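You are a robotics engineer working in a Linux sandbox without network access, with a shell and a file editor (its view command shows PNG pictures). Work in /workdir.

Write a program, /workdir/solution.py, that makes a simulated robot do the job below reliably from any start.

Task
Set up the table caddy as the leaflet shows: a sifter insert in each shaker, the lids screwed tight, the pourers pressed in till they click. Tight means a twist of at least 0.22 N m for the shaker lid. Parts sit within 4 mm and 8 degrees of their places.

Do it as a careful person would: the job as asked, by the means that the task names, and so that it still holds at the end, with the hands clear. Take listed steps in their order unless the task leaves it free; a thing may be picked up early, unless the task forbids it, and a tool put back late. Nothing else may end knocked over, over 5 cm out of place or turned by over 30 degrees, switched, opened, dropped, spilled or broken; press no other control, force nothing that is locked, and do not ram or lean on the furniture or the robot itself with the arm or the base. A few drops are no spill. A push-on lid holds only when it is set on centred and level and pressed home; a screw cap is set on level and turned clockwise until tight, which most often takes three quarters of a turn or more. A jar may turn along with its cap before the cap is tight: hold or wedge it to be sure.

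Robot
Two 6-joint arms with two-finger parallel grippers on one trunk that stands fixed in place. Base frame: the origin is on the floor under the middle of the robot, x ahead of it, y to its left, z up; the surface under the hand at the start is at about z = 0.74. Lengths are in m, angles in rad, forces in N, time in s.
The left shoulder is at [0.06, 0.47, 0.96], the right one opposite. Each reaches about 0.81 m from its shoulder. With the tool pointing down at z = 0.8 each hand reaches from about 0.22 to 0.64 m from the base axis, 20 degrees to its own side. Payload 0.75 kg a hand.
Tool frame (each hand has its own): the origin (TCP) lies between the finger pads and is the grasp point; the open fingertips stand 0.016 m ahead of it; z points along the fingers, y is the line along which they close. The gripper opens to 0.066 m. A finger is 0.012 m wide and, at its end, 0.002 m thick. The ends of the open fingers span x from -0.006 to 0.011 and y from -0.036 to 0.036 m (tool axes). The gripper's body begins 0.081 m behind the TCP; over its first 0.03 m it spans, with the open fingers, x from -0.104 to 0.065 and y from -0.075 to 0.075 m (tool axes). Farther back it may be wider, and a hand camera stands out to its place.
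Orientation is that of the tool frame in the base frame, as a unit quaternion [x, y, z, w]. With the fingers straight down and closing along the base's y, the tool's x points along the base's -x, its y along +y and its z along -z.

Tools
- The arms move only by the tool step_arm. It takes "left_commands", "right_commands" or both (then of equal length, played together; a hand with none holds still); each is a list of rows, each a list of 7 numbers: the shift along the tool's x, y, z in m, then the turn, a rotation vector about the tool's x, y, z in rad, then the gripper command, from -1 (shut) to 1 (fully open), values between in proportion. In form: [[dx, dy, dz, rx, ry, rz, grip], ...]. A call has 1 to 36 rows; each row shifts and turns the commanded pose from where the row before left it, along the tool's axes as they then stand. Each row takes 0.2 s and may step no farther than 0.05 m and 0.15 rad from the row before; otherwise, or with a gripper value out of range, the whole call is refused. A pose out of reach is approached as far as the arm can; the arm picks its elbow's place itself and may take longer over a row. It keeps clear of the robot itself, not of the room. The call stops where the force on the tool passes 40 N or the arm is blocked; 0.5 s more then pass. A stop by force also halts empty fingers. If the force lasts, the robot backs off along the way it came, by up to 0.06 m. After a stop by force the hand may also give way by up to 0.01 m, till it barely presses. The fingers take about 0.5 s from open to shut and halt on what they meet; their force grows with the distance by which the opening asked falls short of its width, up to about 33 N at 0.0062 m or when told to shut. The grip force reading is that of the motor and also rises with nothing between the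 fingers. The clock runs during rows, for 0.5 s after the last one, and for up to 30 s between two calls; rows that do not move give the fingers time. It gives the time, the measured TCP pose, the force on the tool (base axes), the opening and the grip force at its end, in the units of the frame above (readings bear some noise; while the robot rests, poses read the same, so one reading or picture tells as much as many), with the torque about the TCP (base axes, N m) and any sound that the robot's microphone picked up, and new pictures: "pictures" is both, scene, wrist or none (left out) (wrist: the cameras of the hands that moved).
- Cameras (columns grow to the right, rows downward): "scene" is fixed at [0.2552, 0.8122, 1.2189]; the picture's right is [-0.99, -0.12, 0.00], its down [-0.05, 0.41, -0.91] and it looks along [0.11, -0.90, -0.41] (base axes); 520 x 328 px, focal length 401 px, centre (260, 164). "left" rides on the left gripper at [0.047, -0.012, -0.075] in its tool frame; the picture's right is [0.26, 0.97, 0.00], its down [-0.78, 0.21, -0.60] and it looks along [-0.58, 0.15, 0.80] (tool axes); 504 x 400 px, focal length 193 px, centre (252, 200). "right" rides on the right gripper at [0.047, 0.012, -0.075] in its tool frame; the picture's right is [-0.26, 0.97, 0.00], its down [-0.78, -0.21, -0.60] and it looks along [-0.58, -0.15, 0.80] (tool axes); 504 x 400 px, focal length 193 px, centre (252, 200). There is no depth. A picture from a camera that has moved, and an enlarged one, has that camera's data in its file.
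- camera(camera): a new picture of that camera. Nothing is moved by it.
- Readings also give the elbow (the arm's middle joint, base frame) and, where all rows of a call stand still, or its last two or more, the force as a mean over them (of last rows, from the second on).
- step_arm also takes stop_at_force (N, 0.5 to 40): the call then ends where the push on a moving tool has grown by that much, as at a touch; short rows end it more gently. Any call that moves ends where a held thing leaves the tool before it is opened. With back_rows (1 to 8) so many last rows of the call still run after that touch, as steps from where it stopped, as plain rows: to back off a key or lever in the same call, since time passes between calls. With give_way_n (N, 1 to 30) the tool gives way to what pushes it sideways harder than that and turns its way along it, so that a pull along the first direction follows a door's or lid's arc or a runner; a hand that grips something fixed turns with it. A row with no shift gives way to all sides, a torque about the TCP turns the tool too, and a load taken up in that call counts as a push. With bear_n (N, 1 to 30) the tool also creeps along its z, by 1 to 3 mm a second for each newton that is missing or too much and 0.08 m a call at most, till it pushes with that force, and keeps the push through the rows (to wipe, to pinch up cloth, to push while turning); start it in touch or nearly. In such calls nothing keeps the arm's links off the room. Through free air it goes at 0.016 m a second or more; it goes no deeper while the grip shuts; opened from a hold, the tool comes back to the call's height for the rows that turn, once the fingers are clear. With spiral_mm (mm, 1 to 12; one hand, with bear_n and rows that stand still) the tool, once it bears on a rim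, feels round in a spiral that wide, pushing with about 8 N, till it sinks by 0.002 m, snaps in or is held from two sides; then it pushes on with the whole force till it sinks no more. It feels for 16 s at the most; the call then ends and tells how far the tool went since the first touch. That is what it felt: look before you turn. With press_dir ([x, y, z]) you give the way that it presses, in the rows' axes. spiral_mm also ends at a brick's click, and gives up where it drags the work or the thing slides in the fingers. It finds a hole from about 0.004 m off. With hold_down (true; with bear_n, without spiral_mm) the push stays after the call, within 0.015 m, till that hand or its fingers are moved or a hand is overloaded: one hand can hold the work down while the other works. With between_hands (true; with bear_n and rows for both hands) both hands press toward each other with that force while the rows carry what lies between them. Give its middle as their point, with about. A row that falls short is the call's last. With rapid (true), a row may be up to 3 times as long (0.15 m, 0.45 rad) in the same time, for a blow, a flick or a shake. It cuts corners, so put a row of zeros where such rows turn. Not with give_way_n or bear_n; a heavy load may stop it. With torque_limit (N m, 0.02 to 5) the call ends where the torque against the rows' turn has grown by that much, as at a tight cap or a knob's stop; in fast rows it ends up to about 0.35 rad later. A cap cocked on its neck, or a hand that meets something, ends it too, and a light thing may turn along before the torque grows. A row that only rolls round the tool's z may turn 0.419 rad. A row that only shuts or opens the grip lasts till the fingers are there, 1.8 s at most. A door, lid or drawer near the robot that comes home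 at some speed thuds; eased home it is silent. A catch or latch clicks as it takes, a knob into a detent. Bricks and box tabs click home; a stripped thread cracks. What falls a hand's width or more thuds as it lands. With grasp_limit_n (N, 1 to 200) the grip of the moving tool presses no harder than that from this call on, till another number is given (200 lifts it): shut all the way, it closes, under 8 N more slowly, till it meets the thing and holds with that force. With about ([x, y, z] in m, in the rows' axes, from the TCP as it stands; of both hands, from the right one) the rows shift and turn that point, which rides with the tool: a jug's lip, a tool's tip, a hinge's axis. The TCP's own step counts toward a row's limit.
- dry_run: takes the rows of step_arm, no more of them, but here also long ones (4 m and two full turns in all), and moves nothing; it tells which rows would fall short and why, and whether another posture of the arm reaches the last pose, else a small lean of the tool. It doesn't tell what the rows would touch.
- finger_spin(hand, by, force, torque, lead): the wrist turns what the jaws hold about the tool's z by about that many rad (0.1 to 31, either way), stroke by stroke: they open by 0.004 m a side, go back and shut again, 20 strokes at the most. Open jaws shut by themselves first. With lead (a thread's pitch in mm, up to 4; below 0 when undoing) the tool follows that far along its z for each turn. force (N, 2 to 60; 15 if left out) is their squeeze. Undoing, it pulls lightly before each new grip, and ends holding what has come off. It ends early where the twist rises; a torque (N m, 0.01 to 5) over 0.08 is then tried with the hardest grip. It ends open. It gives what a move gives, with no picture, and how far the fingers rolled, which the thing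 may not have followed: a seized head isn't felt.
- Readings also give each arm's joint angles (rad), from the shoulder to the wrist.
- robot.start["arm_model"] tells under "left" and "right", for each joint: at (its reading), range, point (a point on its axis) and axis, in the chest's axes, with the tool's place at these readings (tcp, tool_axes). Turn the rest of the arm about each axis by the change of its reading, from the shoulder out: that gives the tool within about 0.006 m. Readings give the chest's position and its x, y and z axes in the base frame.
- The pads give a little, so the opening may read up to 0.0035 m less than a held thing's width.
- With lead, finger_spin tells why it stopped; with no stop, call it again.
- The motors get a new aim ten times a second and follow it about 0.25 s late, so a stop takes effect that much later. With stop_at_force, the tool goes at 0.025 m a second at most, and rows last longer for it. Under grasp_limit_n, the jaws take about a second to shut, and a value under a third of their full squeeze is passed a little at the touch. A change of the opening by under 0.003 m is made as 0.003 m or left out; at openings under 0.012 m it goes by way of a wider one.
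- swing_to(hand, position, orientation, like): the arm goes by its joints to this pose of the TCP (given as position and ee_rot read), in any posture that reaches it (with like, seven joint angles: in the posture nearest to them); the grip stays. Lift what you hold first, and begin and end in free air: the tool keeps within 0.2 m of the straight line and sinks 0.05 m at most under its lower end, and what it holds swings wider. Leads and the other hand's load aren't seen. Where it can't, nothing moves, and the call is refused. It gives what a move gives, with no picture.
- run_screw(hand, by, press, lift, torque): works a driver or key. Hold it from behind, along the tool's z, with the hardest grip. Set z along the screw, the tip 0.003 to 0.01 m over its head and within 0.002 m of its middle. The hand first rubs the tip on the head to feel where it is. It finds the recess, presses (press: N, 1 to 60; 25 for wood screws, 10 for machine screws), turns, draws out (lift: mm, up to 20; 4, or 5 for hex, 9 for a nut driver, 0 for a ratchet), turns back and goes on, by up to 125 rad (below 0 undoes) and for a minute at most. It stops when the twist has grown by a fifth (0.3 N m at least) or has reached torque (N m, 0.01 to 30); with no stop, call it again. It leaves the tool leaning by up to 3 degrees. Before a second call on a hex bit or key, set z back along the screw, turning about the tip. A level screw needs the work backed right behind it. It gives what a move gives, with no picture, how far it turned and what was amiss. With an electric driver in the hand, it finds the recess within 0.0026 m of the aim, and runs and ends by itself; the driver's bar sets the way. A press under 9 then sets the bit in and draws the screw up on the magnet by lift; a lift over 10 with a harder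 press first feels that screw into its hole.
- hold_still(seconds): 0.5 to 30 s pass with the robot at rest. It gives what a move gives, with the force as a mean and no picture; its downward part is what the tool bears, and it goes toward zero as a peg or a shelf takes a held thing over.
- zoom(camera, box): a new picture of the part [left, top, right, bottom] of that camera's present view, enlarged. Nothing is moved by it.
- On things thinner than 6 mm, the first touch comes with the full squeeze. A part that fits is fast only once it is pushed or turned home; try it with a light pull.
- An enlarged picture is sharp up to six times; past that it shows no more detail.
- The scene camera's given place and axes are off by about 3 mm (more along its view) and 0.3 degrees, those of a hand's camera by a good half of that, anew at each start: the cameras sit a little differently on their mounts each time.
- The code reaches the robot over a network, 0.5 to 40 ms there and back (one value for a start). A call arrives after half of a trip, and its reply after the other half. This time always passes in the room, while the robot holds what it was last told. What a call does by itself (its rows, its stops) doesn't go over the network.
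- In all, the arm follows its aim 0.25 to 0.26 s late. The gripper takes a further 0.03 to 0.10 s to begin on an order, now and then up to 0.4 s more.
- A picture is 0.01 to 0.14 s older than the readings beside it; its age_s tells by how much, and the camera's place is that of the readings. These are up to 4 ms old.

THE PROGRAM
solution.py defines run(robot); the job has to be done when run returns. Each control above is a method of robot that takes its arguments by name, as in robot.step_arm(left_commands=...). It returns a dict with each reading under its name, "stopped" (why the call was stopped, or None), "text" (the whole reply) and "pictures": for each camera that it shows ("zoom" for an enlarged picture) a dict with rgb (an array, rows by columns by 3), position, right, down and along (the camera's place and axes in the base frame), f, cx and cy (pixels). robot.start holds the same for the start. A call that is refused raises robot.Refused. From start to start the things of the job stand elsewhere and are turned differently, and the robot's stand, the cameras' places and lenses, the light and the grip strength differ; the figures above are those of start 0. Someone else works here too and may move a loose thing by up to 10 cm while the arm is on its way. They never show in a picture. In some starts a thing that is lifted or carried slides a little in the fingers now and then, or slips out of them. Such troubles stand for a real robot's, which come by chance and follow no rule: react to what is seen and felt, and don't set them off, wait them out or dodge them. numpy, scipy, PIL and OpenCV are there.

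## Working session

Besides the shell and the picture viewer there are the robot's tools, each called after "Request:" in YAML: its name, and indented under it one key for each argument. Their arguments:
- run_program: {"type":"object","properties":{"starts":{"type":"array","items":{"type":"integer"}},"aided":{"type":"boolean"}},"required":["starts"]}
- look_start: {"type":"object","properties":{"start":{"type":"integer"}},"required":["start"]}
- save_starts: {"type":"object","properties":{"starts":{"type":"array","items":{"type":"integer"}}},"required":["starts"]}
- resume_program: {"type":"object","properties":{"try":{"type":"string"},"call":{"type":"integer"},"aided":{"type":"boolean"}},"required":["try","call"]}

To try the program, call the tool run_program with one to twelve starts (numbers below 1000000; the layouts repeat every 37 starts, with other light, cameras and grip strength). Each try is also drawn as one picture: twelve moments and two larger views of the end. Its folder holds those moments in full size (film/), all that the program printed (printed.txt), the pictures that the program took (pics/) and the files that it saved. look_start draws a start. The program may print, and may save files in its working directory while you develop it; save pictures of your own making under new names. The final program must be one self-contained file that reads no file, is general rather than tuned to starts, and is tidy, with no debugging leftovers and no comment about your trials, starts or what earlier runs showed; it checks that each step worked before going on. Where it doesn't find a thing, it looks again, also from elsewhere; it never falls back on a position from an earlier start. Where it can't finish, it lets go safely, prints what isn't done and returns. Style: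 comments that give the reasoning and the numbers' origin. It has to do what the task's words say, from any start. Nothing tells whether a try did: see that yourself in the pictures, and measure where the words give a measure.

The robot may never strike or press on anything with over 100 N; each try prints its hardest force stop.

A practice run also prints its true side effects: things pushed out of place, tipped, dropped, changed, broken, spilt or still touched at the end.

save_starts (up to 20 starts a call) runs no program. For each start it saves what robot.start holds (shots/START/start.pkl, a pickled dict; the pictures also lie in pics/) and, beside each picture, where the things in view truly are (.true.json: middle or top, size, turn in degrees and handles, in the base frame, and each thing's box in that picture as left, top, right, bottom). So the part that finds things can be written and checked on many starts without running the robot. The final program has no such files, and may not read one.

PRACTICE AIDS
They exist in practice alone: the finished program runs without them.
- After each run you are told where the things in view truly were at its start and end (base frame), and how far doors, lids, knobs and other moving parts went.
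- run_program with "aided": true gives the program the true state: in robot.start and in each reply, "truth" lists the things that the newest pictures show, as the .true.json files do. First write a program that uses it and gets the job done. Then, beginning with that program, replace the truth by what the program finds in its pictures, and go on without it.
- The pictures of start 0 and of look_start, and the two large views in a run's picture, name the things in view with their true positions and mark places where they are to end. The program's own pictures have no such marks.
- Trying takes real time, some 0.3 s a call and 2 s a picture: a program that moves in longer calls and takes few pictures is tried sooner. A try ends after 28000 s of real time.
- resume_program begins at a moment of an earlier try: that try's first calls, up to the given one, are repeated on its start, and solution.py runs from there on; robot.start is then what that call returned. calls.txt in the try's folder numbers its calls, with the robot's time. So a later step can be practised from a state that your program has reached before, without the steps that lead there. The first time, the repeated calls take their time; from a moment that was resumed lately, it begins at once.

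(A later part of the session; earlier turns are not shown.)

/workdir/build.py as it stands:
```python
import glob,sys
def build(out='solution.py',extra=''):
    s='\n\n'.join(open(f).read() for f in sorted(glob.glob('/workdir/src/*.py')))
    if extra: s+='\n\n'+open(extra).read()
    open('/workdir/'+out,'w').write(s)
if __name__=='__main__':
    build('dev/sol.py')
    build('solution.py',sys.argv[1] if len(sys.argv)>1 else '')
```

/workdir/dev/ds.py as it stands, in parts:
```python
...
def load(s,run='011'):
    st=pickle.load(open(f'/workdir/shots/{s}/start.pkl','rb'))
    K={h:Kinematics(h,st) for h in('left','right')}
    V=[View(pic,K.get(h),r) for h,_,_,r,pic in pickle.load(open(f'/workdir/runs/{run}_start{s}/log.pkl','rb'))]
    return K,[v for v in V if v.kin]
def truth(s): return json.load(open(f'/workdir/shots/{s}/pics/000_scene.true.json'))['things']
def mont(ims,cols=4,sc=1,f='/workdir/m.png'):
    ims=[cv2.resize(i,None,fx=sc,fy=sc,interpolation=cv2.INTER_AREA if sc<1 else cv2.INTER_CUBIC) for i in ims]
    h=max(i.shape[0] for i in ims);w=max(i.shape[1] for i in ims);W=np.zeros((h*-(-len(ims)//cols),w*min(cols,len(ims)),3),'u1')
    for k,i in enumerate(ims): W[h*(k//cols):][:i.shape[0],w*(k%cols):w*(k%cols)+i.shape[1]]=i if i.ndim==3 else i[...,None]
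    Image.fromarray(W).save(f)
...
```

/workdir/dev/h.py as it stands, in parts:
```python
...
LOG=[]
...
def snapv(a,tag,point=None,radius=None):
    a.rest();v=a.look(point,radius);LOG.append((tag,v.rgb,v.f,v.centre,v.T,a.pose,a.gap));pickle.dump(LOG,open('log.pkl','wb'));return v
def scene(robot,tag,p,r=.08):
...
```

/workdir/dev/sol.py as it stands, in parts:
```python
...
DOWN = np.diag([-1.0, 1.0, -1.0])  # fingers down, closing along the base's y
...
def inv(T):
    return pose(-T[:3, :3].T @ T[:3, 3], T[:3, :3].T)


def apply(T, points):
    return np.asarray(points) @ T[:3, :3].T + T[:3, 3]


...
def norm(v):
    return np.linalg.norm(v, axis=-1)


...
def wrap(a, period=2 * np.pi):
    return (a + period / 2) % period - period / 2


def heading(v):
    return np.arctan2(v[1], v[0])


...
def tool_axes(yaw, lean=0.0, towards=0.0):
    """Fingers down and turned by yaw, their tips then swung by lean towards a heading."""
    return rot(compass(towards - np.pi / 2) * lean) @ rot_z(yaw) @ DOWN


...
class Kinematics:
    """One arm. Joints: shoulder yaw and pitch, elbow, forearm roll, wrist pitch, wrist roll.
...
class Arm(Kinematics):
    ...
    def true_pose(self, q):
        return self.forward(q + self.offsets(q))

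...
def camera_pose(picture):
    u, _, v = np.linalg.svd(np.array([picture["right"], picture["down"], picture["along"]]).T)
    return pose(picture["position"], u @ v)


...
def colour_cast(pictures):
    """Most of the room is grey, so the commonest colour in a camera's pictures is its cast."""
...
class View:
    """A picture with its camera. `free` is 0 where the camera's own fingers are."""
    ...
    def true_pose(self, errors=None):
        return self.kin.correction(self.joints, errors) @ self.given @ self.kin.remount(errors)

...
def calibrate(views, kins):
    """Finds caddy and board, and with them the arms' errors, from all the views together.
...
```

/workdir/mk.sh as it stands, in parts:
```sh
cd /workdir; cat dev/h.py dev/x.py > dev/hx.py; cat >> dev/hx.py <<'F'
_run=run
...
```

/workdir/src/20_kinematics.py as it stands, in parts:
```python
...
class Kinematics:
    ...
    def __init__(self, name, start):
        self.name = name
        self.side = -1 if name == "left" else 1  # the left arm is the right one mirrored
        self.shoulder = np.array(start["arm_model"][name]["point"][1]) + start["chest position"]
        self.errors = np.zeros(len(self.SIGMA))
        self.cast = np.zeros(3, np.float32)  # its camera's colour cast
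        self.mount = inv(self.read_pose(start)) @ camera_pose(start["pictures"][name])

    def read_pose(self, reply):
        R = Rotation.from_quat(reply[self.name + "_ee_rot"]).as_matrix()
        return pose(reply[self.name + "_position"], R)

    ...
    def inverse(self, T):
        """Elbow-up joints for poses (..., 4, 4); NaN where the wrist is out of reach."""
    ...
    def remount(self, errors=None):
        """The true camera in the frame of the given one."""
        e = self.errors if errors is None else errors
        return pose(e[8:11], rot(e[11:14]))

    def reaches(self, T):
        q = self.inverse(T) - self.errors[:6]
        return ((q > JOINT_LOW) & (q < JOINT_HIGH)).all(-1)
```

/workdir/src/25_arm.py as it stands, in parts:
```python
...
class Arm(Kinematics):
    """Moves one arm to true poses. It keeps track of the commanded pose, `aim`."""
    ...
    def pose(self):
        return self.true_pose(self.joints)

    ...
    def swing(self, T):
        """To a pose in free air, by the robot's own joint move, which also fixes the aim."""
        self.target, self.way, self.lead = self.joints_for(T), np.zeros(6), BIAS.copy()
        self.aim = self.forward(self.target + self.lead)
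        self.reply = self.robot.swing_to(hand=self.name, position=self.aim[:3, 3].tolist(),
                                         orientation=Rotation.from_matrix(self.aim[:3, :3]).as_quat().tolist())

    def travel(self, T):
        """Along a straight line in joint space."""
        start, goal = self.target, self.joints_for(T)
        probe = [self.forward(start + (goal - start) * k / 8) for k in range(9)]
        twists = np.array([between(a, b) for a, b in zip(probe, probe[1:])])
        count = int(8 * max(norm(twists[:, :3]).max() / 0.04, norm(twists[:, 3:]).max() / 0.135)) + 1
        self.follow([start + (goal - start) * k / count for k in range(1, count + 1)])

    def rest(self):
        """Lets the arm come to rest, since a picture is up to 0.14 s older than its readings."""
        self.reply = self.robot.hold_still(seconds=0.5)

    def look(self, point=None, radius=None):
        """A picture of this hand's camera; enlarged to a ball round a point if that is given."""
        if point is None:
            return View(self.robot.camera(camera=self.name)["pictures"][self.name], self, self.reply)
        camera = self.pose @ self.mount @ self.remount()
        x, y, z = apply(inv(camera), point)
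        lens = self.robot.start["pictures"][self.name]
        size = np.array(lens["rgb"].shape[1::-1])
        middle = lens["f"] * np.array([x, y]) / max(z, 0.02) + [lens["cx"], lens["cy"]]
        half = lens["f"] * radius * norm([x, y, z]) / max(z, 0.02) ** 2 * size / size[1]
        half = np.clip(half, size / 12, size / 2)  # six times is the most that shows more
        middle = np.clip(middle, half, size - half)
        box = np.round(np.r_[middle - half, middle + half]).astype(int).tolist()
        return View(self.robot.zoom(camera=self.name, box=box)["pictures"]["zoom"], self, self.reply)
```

```bash
cd /workdir; df -h . | tail -1; du -sh runs; cat runs/033_start5/pics/$(ls runs/033_start5/pics | grep zoom.json | head -1); python3 - <<'F'
s=open('src/25_arm.py').read()
i=s.index('    def look(')
s=s[:i]+'''    def look(self, box=None):
        """A picture of this hand's camera, or of a box in it (as shares of its size), enlarged."""
        if box is None:
            return View(self.robot.camera(camera=self.name)["pictures"][self.name], self, self.reply)
        box = np.round(np.tile(self.frame, 2) * box).astype(int).tolist()
        return View(self.robot.zoom(camera=self.name, box=box)["pictures"]["zoom"], self, self.reply)

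    def look_at(self, point, radius):
        """A picture enlarged to a ball round a point."""
        x, y, z = apply(inv(self.pose @ self.mount @ self.remount()), point)
        z = max(z, 0.02)
        half = np.clip(self.focal * radius * norm([x, y, z]) / z ** 2 / self.frame[1], 1 / 12, 1 / 2)
        middle = np.clip(self.focal * np.array([x, y]) / z / self.frame + 0.5, half, 1 - half)
        return self.look(np.r_[middle - half, middle + half])
'''
open('src/25_arm.py','w').write(s)
s=open('src/20_kinematics.py').read()
s=s.replace('''        self.mount = inv(self.read_pose(start)) @ camera_pose(start["pictures"][name])
''','''        picture = start["pictures"][name]
        self.mount = inv(self.read_pose(start)) @ camera_pose(picture)
        self.focal, self.frame = picture["f"], np.array(picture["rgb"].shape[1::-1])
''')
open('src/20_kinematics.py','w').write(s)
s=open('dev/h.py').read()
s=s.replace("v=a.look(point,radius)","v=a.look_at(point,radius) if radius else a.look()")
open('dev/h.py','w').write(s)
F
cat > dev/x_cal.py <<'F'
import pickle,os,sys
SURVEY=[(.46,.32,1.03,-1.4,0,0),(.44,.12,.99,-.7,.2,.8),(.33,.16,1.05,0,0,0),(.27,.30,1.0,0,.5,0),(.33,.47,1.0,-1.0,.5,-1.0),(.45,.48,1.0,-1.7,.4,-1.7),(.55,.48,1.0,-.9,.5,-.9),(.52,.50,1.02,0,.3,0),(.56,.31,1.0,0,.45,0),(.48,.13,1.0,0,.4,0),(.52,.24,1.0,.9,.45,.9),(.36,.12,1.0,1.0,.5,1.0),(.33,.05,.98,.4,.4,.3),(.42,.10,.99,1.3,.25,1.5),(.47,.08,.98,2.5,.45,.5),(.63,.33,1.0,2.8,.3,.2)]
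def poses(s):
    return [pose([x,-s*(y+(.03*s-.02 if y>.2 else 0)),z],tool_axes(s*yaw,lean,s*az)) for x,y,z,yaw,lean,az in SURVEY]
def park(a): a.travel(pose([.25,-a.side*.5,1.08],DOWN))
def run(robot):
    A={h:Arm(robot,h) for h in('left','right')};LOG=[]
    init=View.__init__
    def rec(self,pic,kin,reply):
        LOG.append((kin.name,{k:v for k,v in pic.items() if k!='rgb'},{k:v for k,v in reply.items() if k!='pictures'}))
    View.__init__=rec
    for a in A.values(): a.swing(pose([.25,-a.side*.5,1.08],DOWN))
    for a in A.values():
        for T in poses(a.side):
            a.travel(T);a.rest();a.look();a.look((0,0,.5,.5));a.look((.5,0,1,.5))
        park(a)
    pickle.dump((robot.start,LOG),open('log.pkl','wb'))
F
cd dev; python3 - <<'F'
from ds import *
exec(open('x_cal.py').read())
K,V=load(1)
for k in K.values():
    for T in poses(k.side): print(k.name,T[:3,3],k.inverse(T).round(1),k.reaches(T))
F
```

```text
/dev/vda        252G  2.6G   79G   4% /
689M	runs
{"position": [0.4234, -0.2436, 0.9094], "right": [-0.2047, 0.9731, 0.1054], "down": [0.5805, 0.0339, 0.8136], "along": [0.7882, 0.2276, -0.5718], "f": 461.5, "cx": 267.5, "cy": 368.4, "age_s": 0.115}left [0.46 0.27 1.03] [-0.5  0.3  1.3  0.   1.6 -1.9] True
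left [0.44 0.12 0.99] [-0.7  0.4  1.2 -0.   1.3 -1.4] True
left [0.33 0.16 1.05] [-0.9  0.2  1.4  0.   1.6 -0.9] True
left [0.27 0.25 1.  ] [-1.1 -0.3  2.2  0.5  1.1 -1.3] True
left [0.33 0.42 1.  ] [-0.5 -0.3  2.2  0.5  1.3 -1.7] True
left [0.45 0.43 1.  ] [-0.3  0.2  1.5  0.4  1.6 -2. ] True
left [0.55 0.43 1.  ] [-0.3  0.3  1.4  0.5  1.2 -1.3] True
left [0.52 0.45 1.02] [-0.   0.1  1.5  0.   1.1 -0.1] True
left [0.56 0.26 1.  ] [-0.5  0.4  1.3  0.2  1.1 -0.5] True
left [0.48 0.13 1.  ] [-0.8  0.4  1.2  0.3  1.2 -0.8] True
left [0.52 0.19 1.  ] [-0.5  0.4  1.3 -0.2  1.   0.5] True
left [0.36 0.12 1.  ] [-0.8  0.1  1.8 -0.1  0.8  0.2] True
left [0.33 0.05 0.98] [-1.1  0.3  1.5  0.3  1.1 -0.8] True
left [0.42 0.1  0.99] [-0.7  0.4  1.2 -0.2  1.3  0.6] True
left [0.47 0.08 0.98] [-0.8  0.5  1.3  0.2  1.   1.6] True
left [0.63 0.28 1.  ] [-0.3  0.7  0.7  0.   1.4  2.5] True
right [ 0.46 -0.33  1.03] [0.3 0.2 1.4 0.  1.5 1.7] True
right [ 0.44 -0.12  0.99] [0.7 0.4 1.2 0.  1.3 1.4] True
right [ 0.33 -0.16  1.05] [0.9 0.2 1.4 0.  1.6 0.9] True
right [ 0.27 -0.31  1.  ] [ 0.9 -0.5  2.3 -0.5  1.1  1.1] True
right [ 0.33 -0.48  1.  ] [ 0.3 -0.4  2.2 -0.5  1.2  1.5] True
right [ 0.45 -0.49  1.  ] [ 0.1  0.2  1.6 -0.4  1.5  1.9] True
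right [ 0.55 -0.49  1.  ] [ 0.1  0.3  1.5 -0.5  1.1  1.2] True
right [ 0.52 -0.51  1.02] [-0.1  0.2  1.5  0.   1.2 -0.1] True
right [ 0.56 -0.32  1.  ] [ 0.3  0.3  1.4 -0.2  1.   0.4] True
right [ 0.48 -0.13  1.  ] [ 0.8  0.4  1.2 -0.3  1.2  0.8] True
right [ 0.52 -0.25  1.  ] [ 0.4  0.3  1.5  0.3  1.  -0.6] True
right [ 0.36 -0.12  1.  ] [ 0.8  0.1  1.8  0.1  0.8 -0.2] True
right [ 0.33 -0.05  0.98] [ 1.1  0.3  1.5 -0.3  1.1  0.8] True
right [ 0.42 -0.1   0.99] [ 0.7  0.4  1.2  0.2  1.3 -0.6] True
right [ 0.47 -0.08  0.98] [ 0.8  0.5  1.3 -0.2  1.  -1.6] True
right [ 0.63 -0.34  1.  ] [ 0.2  0.6  0.8 -0.   1.4 -2.6] True
```

```bash
cd /workdir; python3 build.py dev/x_cal.py
```

```text
(no output)
```

Request:
run_program:
  starts: [37,40,45,46,51,57,61,62,64,65,71,73]

```text
start 37: the program ran to its end; ended at 110 s after 164 calls; force stops 0; side effects: none; picture: runs/034_start37/film.png
truly, at the start (base frame, m): wooden caddy block middle [0.475, -0.07, 0.768], turned -90.0 degrees; chilli flakes shaker middle [0.545, 0.257, 0.793], turned -90.0 degrees; sifter insert middle [0.465, 0.257, 0.76], turned -90.0 degrees; oregano shaker middle [0.545, 0.121, 0.793], turned -90.0 degrees; sifter insert middle [0.481, 0.107, 0.76], turned 2.0 degrees; hard cheese shaker middle [0.369, 0.124, 0.793], turned -110.0 degrees; sifter insert middle [0.309, 0.238, 0.76], turned 98.0 degrees; salt shaker middle [0.469, 0.314, 0.793], turned 168.0 degrees; sifter insert middle [0.604, 0.26, 0.76], turned 99.0 degrees; olive oil cruet middle [0.603, -0.369, 0.815], turned 180.0 degrees; chilli oil cruet middle [0.559, -0.596, 0.762], turned -91.0 degrees; vinegar cruet middle [0.553, -0.289, 0.815], turned 76.0 degrees; toothpick pot middle [0.508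, -0.273, 0.787], turned -31.0 degrees; table card middle [0.453, -0.4, 0.808], turned -90.0 degrees; shaker lid middle [0.296, 0.118, 0.764], turned -103.0 degrees; shaker lid middle [0.276, -0.026, 0.76], turned 131.0 degrees
truly, at the end (base frame, m): wooden caddy block middle [0.475, -0.07, 0.768], turned -90.0 degrees; chilli flakes shaker middle [0.545, 0.257, 0.793], turned -90.0 degrees; sifter insert middle [0.465, 0.257, 0.76], turned -90.0 degrees; oregano shaker middle [0.545, 0.121, 0.793], turned -90.0 degrees; sifter insert middle [0.481, 0.107, 0.76], turned 2.0 degrees; hard cheese shaker middle [0.369, 0.124, 0.793], turned -110.0 degrees; sifter insert middle [0.309, 0.238, 0.76], turned 98.0 degrees; salt shaker middle [0.469, 0.314, 0.793], turned 168.0 degrees; sifter insert middle [0.604, 0.26, 0.76], turned 99.0 degrees; olive oil cruet middle [0.603, -0.369, 0.815], turned 180.0 degrees; chilli oil cruet middle [0.559, -0.596, 0.762], turned -91.0 degrees; vinegar cruet middle [0.553, -0.289, 0.815], turned 76.0 degrees; toothpick pot middle [0.508, -0.273, 0.787], turned -31.0 degrees; table card middle [0.453, -0.4, 0.808], turned -90.0 degrees; shaker lid middle [0.296, 0.118, 0.764], turned -103.0 degrees; shaker lid middle [0.276, -0.026, 0.76], turned 131.0 degrees

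start 40: the program ran to its end; ended at 109 s after 164 calls; force stops 0; side effects: none; picture: runs/034_start40/film.png
truly, at the start (base frame, m): wooden caddy block middle [0.558, -0.014, 0.768], turned -89.0 degrees; chilli flakes shaker middle [0.622, 0.314, 0.793], turned -89.0 degrees; sifter insert middle [0.542, 0.312, 0.76], turned -89.0 degrees; oregano shaker middle [0.625, 0.178, 0.793], turned -89.0 degrees; sifter insert middle [0.545, 0.176, 0.76], turned -89.0 degrees; hard cheese shaker middle [0.402, 0.206, 0.793], turned -89.0 degrees; sifter insert middle [0.691, 0.26, 0.754], turned -15.0 degrees; salt shaker middle [0.399, 0.312, 0.793], turned -143.0 degrees; sifter insert middle [0.427, 0.149, 0.76], turned 77.0 degrees; olive oil cruet middle [0.469, -0.55, 0.768], turned -179.0 degrees; chilli oil cruet middle [0.376, -0.256, 0.815], turned 162.0 degrees; vinegar cruet middle [0.799, -0.313, 0.762], turned 2.0 degrees; toothpick pot middle [0.662, -0.4, 0.785], turned -126.0 degrees; table card middle [0.541, -0.345, 0.808], turned -89.0 degrees; shaker lid middle [0.383, 0.073, 0.764], turned -166.0 degrees; shaker lid middle [0.481, 0.24, 0.764], turned -48.0 degrees
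truly, at the end (base frame, m): wooden caddy block middle [0.558, -0.014, 0.768], turned -89.0 degrees; chilli flakes shaker middle [0.622, 0.314, 0.793], turned -89.0 degrees; sifter insert middle [0.542, 0.312, 0.76], turned -89.0 degrees; oregano shaker middle [0.625, 0.178, 0.793], turned -89.0 degrees; sifter insert middle [0.545, 0.176, 0.76], turned -89.0 degrees; hard cheese shaker middle [0.402, 0.206, 0.793], turned -89.0 degrees; sifter insert middle [0.691, 0.26, 0.754], turned -15.0 degrees; salt shaker middle [0.399, 0.312, 0.793], turned -143.0 degrees; sifter insert middle [0.427, 0.149, 0.76], turned 77.0 degrees; olive oil cruet middle [0.469, -0.55, 0.768], turned -179.0 degrees; chilli oil cruet middle [0.376, -0.256, 0.815], turned 162.0 degrees; vinegar cruet middle [0.799, -0.313, 0.762], turned 2.0 degrees; toothpick pot middle [0.662, -0.4, 0.785], turned -126.0 degrees; table card middle [0.541, -0.345, 0.808], turned -89.0 degrees; shaker lid middle [0.383, 0.073, 0.764], turned -166.0 degrees; shaker lid middle [0.481, 0.24, 0.764], turned -48.0 degrees

start 45: the program ran to its end; ended at 114 s after 164 calls; force stops 0; side effects: none; picture: runs/034_start45/film.png
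truly, at the start (base frame, m): wooden caddy block middle [0.482, -0.083, 0.768], turned 13.0 degrees; chilli flakes shaker middle [0.595, 0.307, 0.793], turned -90.0 degrees; sifter insert middle [0.515, 0.307, 0.76], turned -90.0 degrees; oregano shaker middle [0.595, 0.171, 0.793], turned -90.0 degrees; sifter insert middle [0.451, 0.196, 0.76], turned -166.0 degrees; hard cheese shaker middle [0.445, 0.264, 0.793], turned -55.0 degrees; sifter insert middle [0.515, 0.375, 0.76], turned -90.0 degrees; salt shaker middle [0.725, 0.393, 0.762], turned 3.0 degrees; sifter insert middle [0.538, 0.233, 0.76], turned -152.0 degrees; olive oil cruet middle [0.542, -0.454, 0.815], turned 68.0 degrees; chilli oil cruet middle [0.443, -0.543, 0.768], turned -180.0 degrees; vinegar cruet middle [0.351, -0.304, 0.815], turned -126.0 degrees; toothpick pot middle [0.626, -0.513, 0.755], turned 0.0 degrees; table card middle [0.503, -0.35, 0.808], turned -90.0 degrees; shaker lid middle [0.36, 0.259, 0.764], turned -141.0 degrees; shaker lid middle [0.354, 0.162, 0.764], turned 79.0 degrees
truly, at the end (base frame, m): wooden caddy block middle [0.482, -0.083, 0.768], turned 13.0 degrees; chilli flakes shaker middle [0.595, 0.307, 0.793], turned -90.0 degrees; sifter insert middle [0.515, 0.307, 0.76], turned -90.0 degrees; oregano shaker middle [0.595, 0.171, 0.793], turned -90.0 degrees; sifter insert middle [0.451, 0.196, 0.76], turned -166.0 degrees; hard cheese shaker middle [0.445, 0.264, 0.793], turned -55.0 degrees; sifter insert middle [0.515, 0.375, 0.76], turned -90.0 degrees; salt shaker middle [0.725, 0.393, 0.762], turned 3.0 degrees; sifter insert middle [0.538, 0.233, 0.76], turned -152.0 degrees; olive oil cruet middle [0.542, -0.454, 0.815], turned 68.0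 degrees; chilli oil cruet middle [0.443, -0.543, 0.768], turned -180.0 degrees; vinegar cruet middle [0.351, -0.304, 0.815], turned -126.0 degrees; toothpick pot middle [0.626, -0.513, 0.755], turned 0.0 degrees; table card middle [0.503, -0.35, 0.808], turned -90.0 degrees; shaker lid middle [0.36, 0.259, 0.764], turned -141.0 degrees; shaker lid middle [0.354, 0.162, 0.764], turned 79.0 degrees

start 46: the program ran to its end; ended at 115 s after 164 calls; force stops 0; side effects: none; picture: runs/034_start46/film.png
truly, at the start (base frame, m): wooden caddy block middle [0.475, -0.07, 0.768], turned -90.0 degrees; chilli flakes shaker middle [0.545, 0.257, 0.793], turned -90.0 degrees; sifter insert middle [0.444, 0.262, 0.76], turned 11.0 degrees; oregano shaker middle [0.533, 0.165, 0.793], turned 60.0 degrees; sifter insert middle [0.465, 0.121, 0.76], turned -90.0 degrees; hard cheese shaker middle [0.484, 0.326, 0.793], turned 159.0 degrees; sifter insert middle [0.614, 0.186, 0.754], turned 13.0 degrees; salt shaker middle [0.667, 0.247, 0.762], turned 72.0 degrees; sifter insert middle [0.316, 0.245, 0.76], turned -117.0 degrees; olive oil cruet middle [0.332, -0.486, 0.815], turned -167.0 degrees; chilli oil cruet middle [0.692, -0.369, 0.762], turned -6.0 degrees; vinegar cruet middle [0.29, -0.174, 0.815], turned -27.0 degrees; toothpick pot middle [0.292, -0.419, 0.785], turned -19.0 degrees; table card middle [0.453, -0.4, 0.808], turned -90.0 degrees; shaker lid middle [0.317, 0.346, 0.764], turned -46.0 degrees; shaker lid middle [0.386, 0.194, 0.764], turned -52.0 degrees
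truly, at the end (base frame, m): wooden caddy block middle [0.475, -0.07, 0.768], turned -90.0 degrees; chilli flakes shaker middle [0.545, 0.257, 0.793], turned -90.0 degrees; sifter insert middle [0.444, 0.262, 0.76], turned 11.0 degrees; oregano shaker middle [0.533, 0.165, 0.793], turned 60.0 degrees; sifter insert middle [0.465, 0.121, 0.76], turned -90.0 degrees; hard cheese shaker middle [0.484, 0.326, 0.793], turned 159.0 degrees; sifter insert middle [0.614, 0.186, 0.754], turned 13.0 degrees; salt shaker middle [0.667, 0.247, 0.762], turned 72.0 degrees; sifter insert middle [0.316, 0.245, 0.76], turned -117.0 degrees; olive oil cruet middle [0.332, -0.486, 0.815], turned -167.0 degrees; chilli oil cruet middle [0.692, -0.369, 0.762], turned -6.0 degrees; vinegar cruet middle [0.29, -0.174, 0.815], turned -27.0 degrees; toothpick pot middle [0.292, -0.419, 0.785], turned -19.0 degrees; table card middle [0.453, -0.4, 0.808], turned -90.0 degrees; shaker lid middle [0.317, 0.346, 0.764], turned -46.0 degrees; shaker lid middle [0.386, 0.194, 0.764], turned -52.0 degrees

start 51: the program ran to its end; ended at 114 s after 164 calls; force stops 0; side effects: none; picture: runs/034_start51/film.png
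truly, at the start (base frame, m): wooden caddy block middle [0.475, -0.12, 0.768], turned -90.0 degrees; chilli flakes shaker middle [0.545, 0.207, 0.793], turned -90.0 degrees; sifter insert middle [0.446, 0.214, 0.76], turned 81.0 degrees; oregano shaker middle [0.545, 0.071, 0.793], turned -90.0 degrees; sifter insert middle [0.465, 0.071, 0.76], turned -90.0 degrees; hard cheese shaker middle [0.288, 0.087, 0.793], turned -140.0 degrees; sifter insert middle [0.613, 0.235, 0.754], turned 114.0 degrees; salt shaker middle [0.5, 0.134, 0.793], turned -107.0 degrees; sifter insert middle [0.382, 0.097, 0.76], turned -163.0 degrees; olive oil cruet middle [0.593, -0.669, 0.762], turned 129.0 degrees; chilli oil cruet middle [0.545, -0.33, 0.815], turned -90.0 degrees; vinegar cruet middle [0.294, -0.351, 0.815], turned 44.0 degrees; table card middle [0.453, -0.45, 0.808], turned -90.0 degrees; shaker lid middle [0.471, 0.298, 0.764], turned 8.0 degrees; shaker lid middle [0.3, -0.034, 0.764], turned -39.0 degrees; shaker lid middle [0.351, 0.287, 0.764], turned 21.0 degrees
truly, at the end (base frame, m): wooden caddy block middle [0.475, -0.12, 0.768], turned -90.0 degrees; chilli flakes shaker middle [0.545, 0.207, 0.793], turned -90.0 degrees; sifter insert middle [0.446, 0.214, 0.76], turned 81.0 degrees; oregano shaker middle [0.545, 0.071, 0.793], turned -90.0 degrees; sifter insert middle [0.465, 0.071, 0.76], turned -90.0 degrees; hard cheese shaker middle [0.288, 0.087, 0.793], turned -140.0 degrees; sifter insert middle [0.613, 0.235, 0.754], turned 114.0 degrees; salt shaker middle [0.5, 0.134, 0.793], turned -107.0 degrees; sifter insert middle [0.382, 0.097, 0.76], turned -163.0 degrees; olive oil cruet middle [0.593, -0.669, 0.762], turned 129.0 degrees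; chilli oil cruet middle [0.545, -0.33, 0.815], turned -90.0 degrees; vinegar cruet middle [0.294, -0.351, 0.815], turned 44.0 degrees; toothpick pot middle [0.515, -0.528, 0.785], turned -65.0 degrees; table card middle [0.453, -0.45, 0.808], turned -90.0 degrees; shaker lid middle [0.471, 0.298, 0.764], turned 8.0 degrees; shaker lid middle [0.3, -0.034, 0.764], turned -39.0 degrees

start 57: the program ran to its end; ended at 113 s after 164 calls; force stops 0; side effects: none; picture: runs/034_start57/film.png
truly, at the start (base frame, m): wooden caddy block middle [0.44, -0.051, 0.767], turned 0.0 degrees; chilli flakes shaker middle [0.595, 0.307, 0.793], turned -90.0 degrees; sifter insert middle [0.458, 0.274, 0.76], turned -44.0 degrees; oregano shaker middle [0.602, 0.155, 0.793], turned 135.0 degrees; sifter insert middle [0.526, 0.165, 0.76], turned 152.0 degrees; hard cheese shaker middle [0.595, 0.375, 0.793], turned -90.0 degrees; sifter insert middle [0.502, 0.362, 0.76], turned -137.0 degrees; salt shaker middle [0.629, 0.234, 0.793], turned 95.0 degrees; sifter insert middle [0.538, 0.231, 0.76], turned 89.0 degrees; olive oil cruet middle [0.644, -0.392, 0.815], turned -10.0 degrees; chilli oil cruet middle [0.595, -0.23, 0.815], turned -90.0 degrees; vinegar cruet middle [0.662, -0.564, 0.762], turned -178.0 degrees; toothpick pot middle [0.444, -0.513, 0.755], turned 1.0 degrees; table card middle [0.503, -0.35, 0.808], turned -90.0 degrees; shaker lid middle [0.345, 0.398, 0.764], turned 116.0 degrees; shaker lid middle [0.441, 0.122, 0.764], turned 47.0 degrees
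truly, at the end (base frame, m): wooden caddy block middle [0.44, -0.051, 0.767], turned 0.0 degrees; chilli flakes shaker middle [0.595, 0.307, 0.793], turned -90.0 degrees; sifter insert middle [0.458, 0.274, 0.76], turned -44.0 degrees; oregano shaker middle [0.602, 0.155, 0.793], turned 135.0 degrees; sifter insert middle [0.526, 0.165, 0.76], turned 152.0 degrees; hard cheese shaker middle [0.595, 0.375, 0.793], turned -90.0 degrees; sifter insert middle [0.502, 0.362, 0.76], turned -137.0 degrees; salt shaker middle [0.629, 0.234, 0.793], turned 95.0 degrees; sifter insert middle [0.538, 0.231, 0.76], turned 89.0 degrees; olive oil cruet middle [0.644, -0.392, 0.815], turned -10.0 degrees; chilli oil cruet middle [0.595, -0.23, 0.815], turned -90.0 degrees; vinegar cruet middle [0.662, -0.564, 0.762], turned -178.0 degrees; toothpick pot middle [0.444, -0.513, 0.755], turned 1.0 degrees; table card middle [0.503, -0.35, 0.808], turned -90.0 degrees; shaker lid middle [0.345, 0.398, 0.764], turned 116.0 degrees; shaker lid middle [0.441, 0.122, 0.764], turned 47.0 degrees

start 61: the program ran to its end; ended at 112 s after 164 calls; force stops 0; side effects: none; picture: runs/034_start61/film.png
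truly, at the start (base frame, m): wooden caddy block middle [0.525, -0.02, 0.768], turned -90.0 degrees; chilli flakes shaker middle [0.595, 0.307, 0.793], turned -90.0 degrees; sifter insert middle [0.501, 0.311, 0.76], turned 113.0 degrees; oregano shaker middle [0.595, 0.171, 0.793], turned -90.0 degrees; sifter insert middle [0.515, 0.171, 0.76], turned -90.0 degrees; hard cheese shaker middle [0.642, 0.246, 0.793], turned 88.0 degrees; sifter insert middle [0.654, 0.375, 0.76], turned -85.0 degrees; salt shaker middle [0.436, 0.388, 0.793], turned -177.0 degrees; sifter insert middle [0.342, 0.215, 0.76], turned 119.0 degrees; olive oil cruet middle [0.444, -0.568, 0.762], turned 66.0 degrees; chilli oil cruet middle [0.353, -0.023, 0.815], turned 6.0 degrees; vinegar cruet middle [0.754, -0.373, 0.762], turned -95.0 degrees; toothpick pot middle [0.579, -0.261, 0.785], turned -131.0 degrees; table card middle [0.503, -0.35, 0.808], turned -90.0 degrees; shaker lid middle [0.435, 0.307, 0.764], turned -90.0 degrees; shaker lid middle [0.356, 0.319, 0.764], turned 134.0 degrees
truly, at the end (base frame, m): wooden caddy block middle [0.525, -0.02, 0.768], turned -90.0 degrees; chilli flakes shaker middle [0.595, 0.307, 0.793], turned -90.0 degrees; sifter insert middle [0.501, 0.311, 0.76], turned 113.0 degrees; oregano shaker middle [0.595, 0.171, 0.793], turned -90.0 degrees; sifter insert middle [0.515, 0.171, 0.76], turned -90.0 degrees; hard cheese shaker middle [0.642, 0.246, 0.793], turned 88.0 degrees; sifter insert middle [0.654, 0.375, 0.76], turned -85.0 degrees; salt shaker middle [0.436, 0.388, 0.793], turned -177.0 degrees; sifter insert middle [0.342, 0.215, 0.76], turned 119.0 degrees; olive oil cruet middle [0.444, -0.568, 0.762], turned 66.0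 degrees; chilli oil cruet middle [0.353, -0.023, 0.815], turned 6.0 degrees; vinegar cruet middle [0.754, -0.373, 0.762], turned -95.0 degrees; toothpick pot middle [0.579, -0.261, 0.785], turned -131.0 degrees; table card middle [0.503, -0.35, 0.808], turned -90.0 degrees; shaker lid middle [0.435, 0.307, 0.764], turned -90.0 degrees; shaker lid middle [0.356, 0.319, 0.764], turned 134.0 degrees

start 62: the program ran to its end; ended at 111 s after 164 calls; force stops 0; side effects: none; picture: runs/034_start62/film.png
truly, at the start (base frame, m): wooden caddy block middle [0.446, -0.025, 0.768], turned 178.0 degrees; chilli flakes shaker middle [0.545, 0.307, 0.793], turned -90.0 degrees; sifter insert middle [0.474, 0.269, 0.76], turned 119.0 degrees; oregano shaker middle [0.529, 0.165, 0.793], turned -3.0 degrees; sifter insert middle [0.456, 0.155, 0.76], turned -172.0 degrees; hard cheese shaker middle [0.665, 0.375, 0.768], turned -87.0 degrees; sifter insert middle [0.468, 0.339, 0.76], turned -162.0 degrees; salt shaker middle [0.374, 0.172, 0.793], turned 150.0 degrees; sifter insert middle [0.382, 0.307, 0.76], turned -41.0 degrees; olive oil cruet middle [0.604, -0.281, 0.815], turned -177.0 degrees; chilli oil cruet middle [0.313, -0.278, 0.815], turned -177.0 degrees; vinegar cruet middle [0.531, -0.56, 0.762], turned -166.0 degrees; toothpick pot middle [0.566, -0.334, 0.785], turned -88.0 degrees; table card middle [0.453, -0.35, 0.808], turned -90.0 degrees; shaker lid middle [0.316, 0.29, 0.764], turned -12.0 degrees; shaker lid middle [0.274, 0.175, 0.759], turned 125.0 degrees
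truly, at the end (base frame, m): wooden caddy block middle [0.446, -0.025, 0.768], turned 178.0 degrees; chilli flakes shaker middle [0.545, 0.307, 0.793], turned -90.0 degrees; sifter insert middle [0.474, 0.269, 0.76], turned 119.0 degrees; oregano shaker middle [0.529, 0.165, 0.793], turned -3.0 degrees; sifter insert middle [0.456, 0.155, 0.76], turned -172.0 degrees; hard cheese shaker middle [0.665, 0.375, 0.768], turned -87.0 degrees; sifter insert middle [0.468, 0.339, 0.76], turned -162.0 degrees; salt shaker middle [0.374, 0.172, 0.793], turned 150.0 degrees; sifter insert middle [0.382, 0.307, 0.76], turned -41.0 degrees; olive oil cruet middle [0.604, -0.281, 0.815], turned -177.0 degrees; chilli oil cruet middle [0.313, -0.278, 0.815], turned -177.0 degrees; vinegar cruet middle [0.531, -0.56, 0.762], turned -166.0 degrees; toothpick pot middle [0.566, -0.334, 0.785], turned -88.0 degrees; table card middle [0.453, -0.35, 0.808], turned -90.0 degrees; shaker lid middle [0.316, 0.29, 0.764], turned -12.0 degrees; shaker lid middle [0.274, 0.175, 0.759], turned 125.0 degrees

start 64: the program ran to its end; ended at 111 s after 164 calls; force stops 0; side effects: none; picture: runs/034_start64/film.png
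truly, at the start (base frame, m): wooden caddy block middle [0.525, -0.07, 0.768], turned -90.0 degrees; chilli flakes shaker middle [0.595, 0.257, 0.793], turned -90.0 degrees; sifter insert middle [0.526, 0.232, 0.76], turned -100.0 degrees; oregano shaker middle [0.595, 0.121, 0.793], turned -90.0 degrees; sifter insert middle [0.515, 0.121, 0.76], turned -90.0 degrees; hard cheese shaker middle [0.624, 0.325, 0.793], turned -89.0 degrees; sifter insert middle [0.376, 0.118, 0.76], turned 162.0 degrees; salt shaker middle [0.619, 0.197, 0.793], turned -6.0 degrees; sifter insert middle [0.341, 0.056, 0.76], turned -19.0 degrees; olive oil cruet middle [0.485, -0.598, 0.768], turned 179.0 degrees; chilli oil cruet middle [0.587, -0.313, 0.815], turned -158.0 degrees; vinegar cruet middle [0.368, -0.167, 0.815], turned -89.0 degrees; toothpick pot middle [0.699, -0.395, 0.755], turned 87.0 degrees; table card middle [0.503, -0.4, 0.808], turned -90.0 degrees; shaker lid middle [0.323, 0.214, 0.759], turned -146.0 degrees; shaker lid middle [0.364, 0.335, 0.764], turned -93.0 degrees
truly, at the end (base frame, m): wooden caddy block middle [0.525, -0.07, 0.768], turned -90.0 degrees; chilli flakes shaker middle [0.595, 0.257, 0.793], turned -90.0 degrees; sifter insert middle [0.526, 0.232, 0.76], turned -100.0 degrees; oregano shaker middle [0.595, 0.121, 0.793], turned -90.0 degrees; sifter insert middle [0.515, 0.121, 0.76], turned -90.0 degrees; hard cheese shaker middle [0.624, 0.325, 0.793], turned -89.0 degrees; sifter insert middle [0.376, 0.118, 0.76], turned 162.0 degrees; salt shaker middle [0.619, 0.197, 0.793], turned -6.0 degrees; sifter insert middle [0.341, 0.056, 0.76], turned -19.0 degrees; olive oil cruet middle [0.485, -0.598, 0.768], turned 179.0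 degrees; chilli oil cruet middle [0.587, -0.313, 0.815], turned -158.0 degrees; vinegar cruet middle [0.368, -0.167, 0.815], turned -89.0 degrees; toothpick pot middle [0.699, -0.395, 0.755], turned 87.0 degrees; table card middle [0.503, -0.4, 0.808], turned -90.0 degrees; shaker lid middle [0.323, 0.214, 0.759], turned -146.0 degrees; shaker lid middle [0.364, 0.335, 0.764], turned -93.0 degrees

start 65: the program ran to its end; ended at 112 s after 164 calls; force stops 0; side effects: none; picture: runs/034_start65/film.png
truly, at the start (base frame, m): wooden caddy block middle [0.525, -0.12, 0.768], turned -90.0 degrees; chilli flakes shaker middle [0.595, 0.207, 0.793], turned -90.0 degrees; sifter insert middle [0.514, 0.191, 0.76], turned 176.0 degrees; oregano shaker middle [0.522, 0.065, 0.793], turned 13.0 degrees; sifter insert middle [0.455, 0.108, 0.76], turned -153.0 degrees; hard cheese shaker middle [0.592, 0.294, 0.793], turned -55.0 degrees; sifter insert middle [0.515, 0.275, 0.76], turned -90.0 degrees; salt shaker middle [0.595, 0.139, 0.793], turned -90.0 degrees; sifter insert middle [0.408, 0.282, 0.76], turned 27.0 degrees; olive oil cruet middle [0.574, -0.389, 0.815], turned 85.0 degrees; chilli oil cruet middle [0.757, -0.356, 0.762], turned -46.0 degrees; vinegar cruet middle [0.557, -0.659, 0.762], turned 144.0 degrees; toothpick pot middle [0.701, -0.503, 0.755], turned -94.0 degrees; table card middle [0.503, -0.45, 0.808], turned -90.0 degrees; shaker lid middle [0.377, 0.106, 0.764], turned 57.0 degrees; shaker lid middle [0.364, -0.144, 0.764], turned 58.0 degrees
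truly, at the end (base frame, m): wooden caddy block middle [0.525, -0.12, 0.768], turned -90.0 degrees; chilli flakes shaker middle [0.595, 0.207, 0.793], turned -90.0 degrees; sifter insert middle [0.514, 0.191, 0.76], turned 176.0 degrees; oregano shaker middle [0.522, 0.065, 0.793], turned 13.0 degrees; sifter insert middle [0.455, 0.108, 0.76], turned -153.0 degrees; hard cheese shaker middle [0.592, 0.294, 0.793], turned -55.0 degrees; sifter insert middle [0.515, 0.275, 0.76], turned -90.0 degrees; salt shaker middle [0.595, 0.139, 0.793], turned -90.0 degrees; sifter insert middle [0.408, 0.282, 0.76], turned 27.0 degrees; olive oil cruet middle [0.574, -0.389, 0.815], turned 85.0 degrees; chilli oil cruet middle [0.757, -0.356, 0.762], turned -46.0 degrees; vinegar cruet middle [0.557, -0.659, 0.762], turned 144.0 degrees; toothpick pot middle [0.701, -0.503, 0.755], turned -94.0 degrees; table card middle [0.503, -0.45, 0.808], turned -90.0 degrees; shaker lid middle [0.377, 0.106, 0.764], turned 57.0 degrees; shaker lid middle [0.364, -0.144, 0.764], turned 58.0 degrees

start 71: the program ran to its end; ended at 112 s after 164 calls; force stops 0; side effects: none; picture: runs/034_start71/film.png
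truly, at the start (base frame, m): wooden caddy block middle [0.475, -0.02, 0.768], turned -90.0 degrees; chilli flakes shaker middle [0.522, 0.285, 0.793], turned -163.0 degrees; sifter insert middle [0.455, 0.277, 0.76], turned 147.0 degrees; oregano shaker middle [0.545, 0.171, 0.793], turned -90.0 degrees; sifter insert middle [0.477, 0.178, 0.76], turned -80.0 degrees; hard cheese shaker middle [0.664, 0.302, 0.762], turned -100.0 degrees; sifter insert middle [0.325, 0.299, 0.76], turned 126.0 degrees; salt shaker middle [0.324, 0.162, 0.793], turned 178.0 degrees; sifter insert middle [0.286, 0.039, 0.76], turned -91.0 degrees; olive oil cruet middle [0.318, -0.448, 0.815], turned 68.0 degrees; chilli oil cruet middle [0.701, -0.433, 0.762], turned -78.0 degrees; vinegar cruet middle [0.287, -0.259, 0.815], turned 79.0 degrees; toothpick pot middle [0.463, -0.218, 0.789], turned -93.0 degrees; table card middle [0.453, -0.35, 0.808], turned -90.0 degrees; shaker lid middle [0.385, 0.307, 0.764], turned -90.0 degrees; shaker lid middle [0.385, 0.171, 0.764], turned -90.0 degrees
truly, at the end (base frame, m): wooden caddy block middle [0.475, -0.02, 0.768], turned -90.0 degrees; chilli flakes shaker middle [0.522, 0.285, 0.793], turned -163.0 degrees; sifter insert middle [0.455, 0.277, 0.76], turned 147.0 degrees; oregano shaker middle [0.545, 0.171, 0.793], turned -90.0 degrees; sifter insert middle [0.477, 0.178, 0.76], turned -80.0 degrees; hard cheese shaker middle [0.664, 0.302, 0.762], turned -100.0 degrees; sifter insert middle [0.325, 0.299, 0.76], turned 126.0 degrees; salt shaker middle [0.324, 0.162, 0.793], turned 178.0 degrees; sifter insert middle [0.286, 0.039, 0.76], turned -91.0 degrees; olive oil cruet middle [0.318, -0.448, 0.815], turned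 68.0 degrees; chilli oil cruet middle [0.701, -0.433, 0.762], turned -78.0 degrees; vinegar cruet middle [0.287, -0.259, 0.815], turned 79.0 degrees; toothpick pot middle [0.463, -0.218, 0.789], turned -93.0 degrees; table card middle [0.453, -0.35, 0.808], turned -90.0 degrees; shaker lid middle [0.385, 0.307, 0.764], turned -90.0 degrees; shaker lid middle [0.385, 0.171, 0.764], turned -90.0 degrees

start 73: the program ran to its end; ended at 114 s after 164 calls; force stops 0; side effects: none; picture: runs/034_start73/film.png
truly, at the start (base frame, m): wooden caddy block middle [0.475, -0.02, 0.768], turned -90.0 degrees; chilli flakes shaker middle [0.404, 0.294, 0.793], turned -88.0 degrees; sifter insert middle [0.465, 0.307, 0.76], turned -90.0 degrees; oregano shaker middle [0.527, 0.227, 0.793], turned 155.0 degrees; sifter insert middle [0.465, 0.171, 0.76], turned -90.0 degrees; hard cheese shaker middle [0.545, 0.375, 0.793], turned -90.0 degrees; sifter insert middle [0.614, 0.325, 0.754], turned 100.0 degrees; salt shaker middle [0.295, 0.232, 0.793], turned 99.0 degrees; sifter insert middle [0.614, 0.395, 0.754], turned 138.0 degrees; olive oil cruet middle [0.371, -0.56, 0.762], turned -144.0 degrees; chilli oil cruet middle [0.706, -0.5, 0.762], turned 114.0 degrees; vinegar cruet middle [0.597, -0.387, 0.815], turned 178.0 degrees; toothpick pot middle [0.333, -0.376, 0.785], turned -90.0 degrees; table card middle [0.453, -0.35, 0.808], turned -90.0 degrees; shaker lid middle [0.292, 0.045, 0.764], turned 97.0 degrees; shaker lid middle [0.384, 0.218, 0.764], turned -132.0 degrees
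truly, at the end (base frame, m): wooden caddy block middle [0.475, -0.02, 0.768], turned -90.0 degrees; chilli flakes shaker middle [0.404, 0.294, 0.793], turned -88.0 degrees; sifter insert middle [0.465, 0.307, 0.76], turned -90.0 degrees; oregano shaker middle [0.527, 0.227, 0.793], turned 155.0 degrees; sifter insert middle [0.465, 0.171, 0.76], turned -90.0 degrees; hard cheese shaker middle [0.545, 0.375, 0.793], turned -90.0 degrees; sifter insert middle [0.614, 0.325, 0.754], turned 100.0 degrees; salt shaker middle [0.295, 0.232, 0.793], turned 99.0 degrees; sifter insert middle [0.614, 0.395, 0.754], turned 138.0 degrees; olive oil cruet middle [0.371, -0.56, 0.762], turned -144.0 degrees; chilli oil cruet middle [0.706, -0.5, 0.762], turned 114.0 degrees; vinegar cruet middle [0.597, -0.387, 0.815], turned 178.0 degrees; toothpick pot middle [0.333, -0.376, 0.785], turned -90.0 degrees; table card middle [0.453, -0.35, 0.808], turned -90.0 degrees; shaker lid middle [0.292, 0.045, 0.764], turned 97.0 degrees; shaker lid middle [0.384, 0.218, 0.764], turned -132.0 degrees
```

```bash
cd /workdir
cat >> dev/ds.py <<'F'
import glob
STARTS2=[37,40,45,46,51,57,61,62,64,65,71,73]
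def load2(s,run='034'):
    d=f'/workdir/runs/{run}_start{s}';st,L=pickle.load(open(d+'/log.pkl','rb'));F=[f for f in sorted(glob.glob(d+'/pics/*.png')) if '/000_' not in f];assert len(F)==len(L)
    K={h:Kinematics(h,st) for h in('left','right')}
    return K,[View({**p,'rgb':np.array(Image.open(f).convert('RGB'))},K[h],r) for f,(h,p,r) in zip(F,L)]
def loadc2(s):
    K,V=load2(s);e,c,b=pickle.load(open(f'/workdir/dev/cal{s}.pkl','rb'))
    for h in K:K[h].errors=e[h];K[h].cast=colour_cast([v.rgb for v in V[::3] if v.kin is K[h]])
    for v in V:v.T=v.true_pose()
    return K,V,c,b
F
cat > dev/tcal2.py <<'F'
from ds import *
import time
for s in STARTS2:
    K,V=load2(s);t=time.process_time()
    r=calibrate(V[::3],list(K.values()))
    if r is None: print(s,'FAIL');continue
    c,b,m=r;T=truth(s%37);tr=T[0]
    print(s,'%.1fs med %.2f'%(time.process_time()-t,m),(c[:2,3]-tr['centre'][:2])*1e3,'%.1f'%np.degrees(wrap(heading(c[:,0])-np.radians(tr['yaw']))),b,*[k.errors[6:11]*1e3 for k in K.values()])
    pickle.dump(({h:k.errors for h,k in K.items()},c,b),open(f'cal{s}.pkl','wb'))
F
cd dev; python3 tcal2.py; python3 - <<'F'
from ds import *
K,V,c,b=loadc2(65)
mont([V[i].rgb for i in (48+3*3+1,48+3*6+1,48+3*6+2,48+3*8+1,48+3*8+2,48+3*10+1)],3)
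F
```

```text
37 10.4s med 0.25 [ 5.242 -2.142] -0.3 [ 0.451 -0.072  1.566  0.879  0.319] [-3.31   4.294 -0.662  0.729 -3.044] [-0.425  6.057 -0.34  -0.691  1.793]
40 10.2s med 0.28 [ 6.813 -4.373] -0.4 [ 0.536 -0.019  1.582  0.881  0.319] [-4.921  7.309  0.399  1.031 -0.86 ] [-2.421 -7.006  0.122 -0.415  1.076]
45 10.4s med 0.29 [-2.638 -1.27 ] -0.6 [ 0.493 -0.022  1.57   0.88   0.319] [ 1.843  3.09   1.311 -0.509 -1.183] [-1.077 -0.761 -0.305  1.286  4.441]
46 9.8s med 0.23 [ 0.695 -4.031] -0.5 [ 0.446 -0.074  1.563  0.881  0.319] [-1.792 -5.119  0.619  0.408  2.427] [-2.505 -2.303 -1.542 -0.035 -1.73 ]
51 10.8s med 0.40 [1.463 4.031] 0.2 [ 0.447 -0.117  1.576  0.88   0.319] [ 6.848 -0.384  2.675 -0.287 -1.394] [ 1.379  2.214 -1.233  2.676  2.291]
57 9.6s med 0.27 [-2.403  0.635] 0.3 [ 0.493 -0.02   1.574  0.88   0.319] [ 1.376  5.025 -1.541  2.192 -1.049] [-0.355  1.54  -2.526  2.871  2.925]
61 11.3s med 0.23 [2.443 2.285] 0.4 [ 0.498 -0.018  1.577  0.881  0.319] [-1.315 -1.526  0.844  0.397 -0.411] [-0.719 -5.745  0.21  -1.334  3.179]
62 8.8s med 0.24 [ 2.76  -0.971] -0.0 [ 0.448 -0.022  1.566  0.88   0.319] [-1.306  9.504 -0.695  1.871 -1.761] [-0.528 -0.488 -0.976  1.736 -0.894]
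64 10.4s med 0.25 [10.441 -0.179] -0.2 [ 0.506 -0.071  1.569  0.88   0.318] [ 0.203  6.061  0.971 -1.127  2.093] [ 1.123 -2.949  0.902 -0.475  0.813]
65 8.6s med 0.37 [-0.305  0.698] -0.2 [ 0.496 -0.119  1.568  0.878  0.318] [-2.236 -1.403  0.287  1.515 -1.797] [ 0.791  5.072  0.589 -0.662 -0.817]
71 9.2s med 0.25 [1.552 1.38 ] 0.3 [ 0.446 -0.02   1.579  0.878  0.318] [ 1.051 -1.352  0.26   0.809 -0.271] [-0.38  -3.738 -2.162 -0.329  0.269]
73 9.3s med 0.26 [-2.415  6.133] 0.7 [ 0.443 -0.028  1.583  0.855  0.319] [ 0.331  0.193 -1.474  1.824 -2.494] [ 2.267  6.554 -0.35   0.152  1.521]
```

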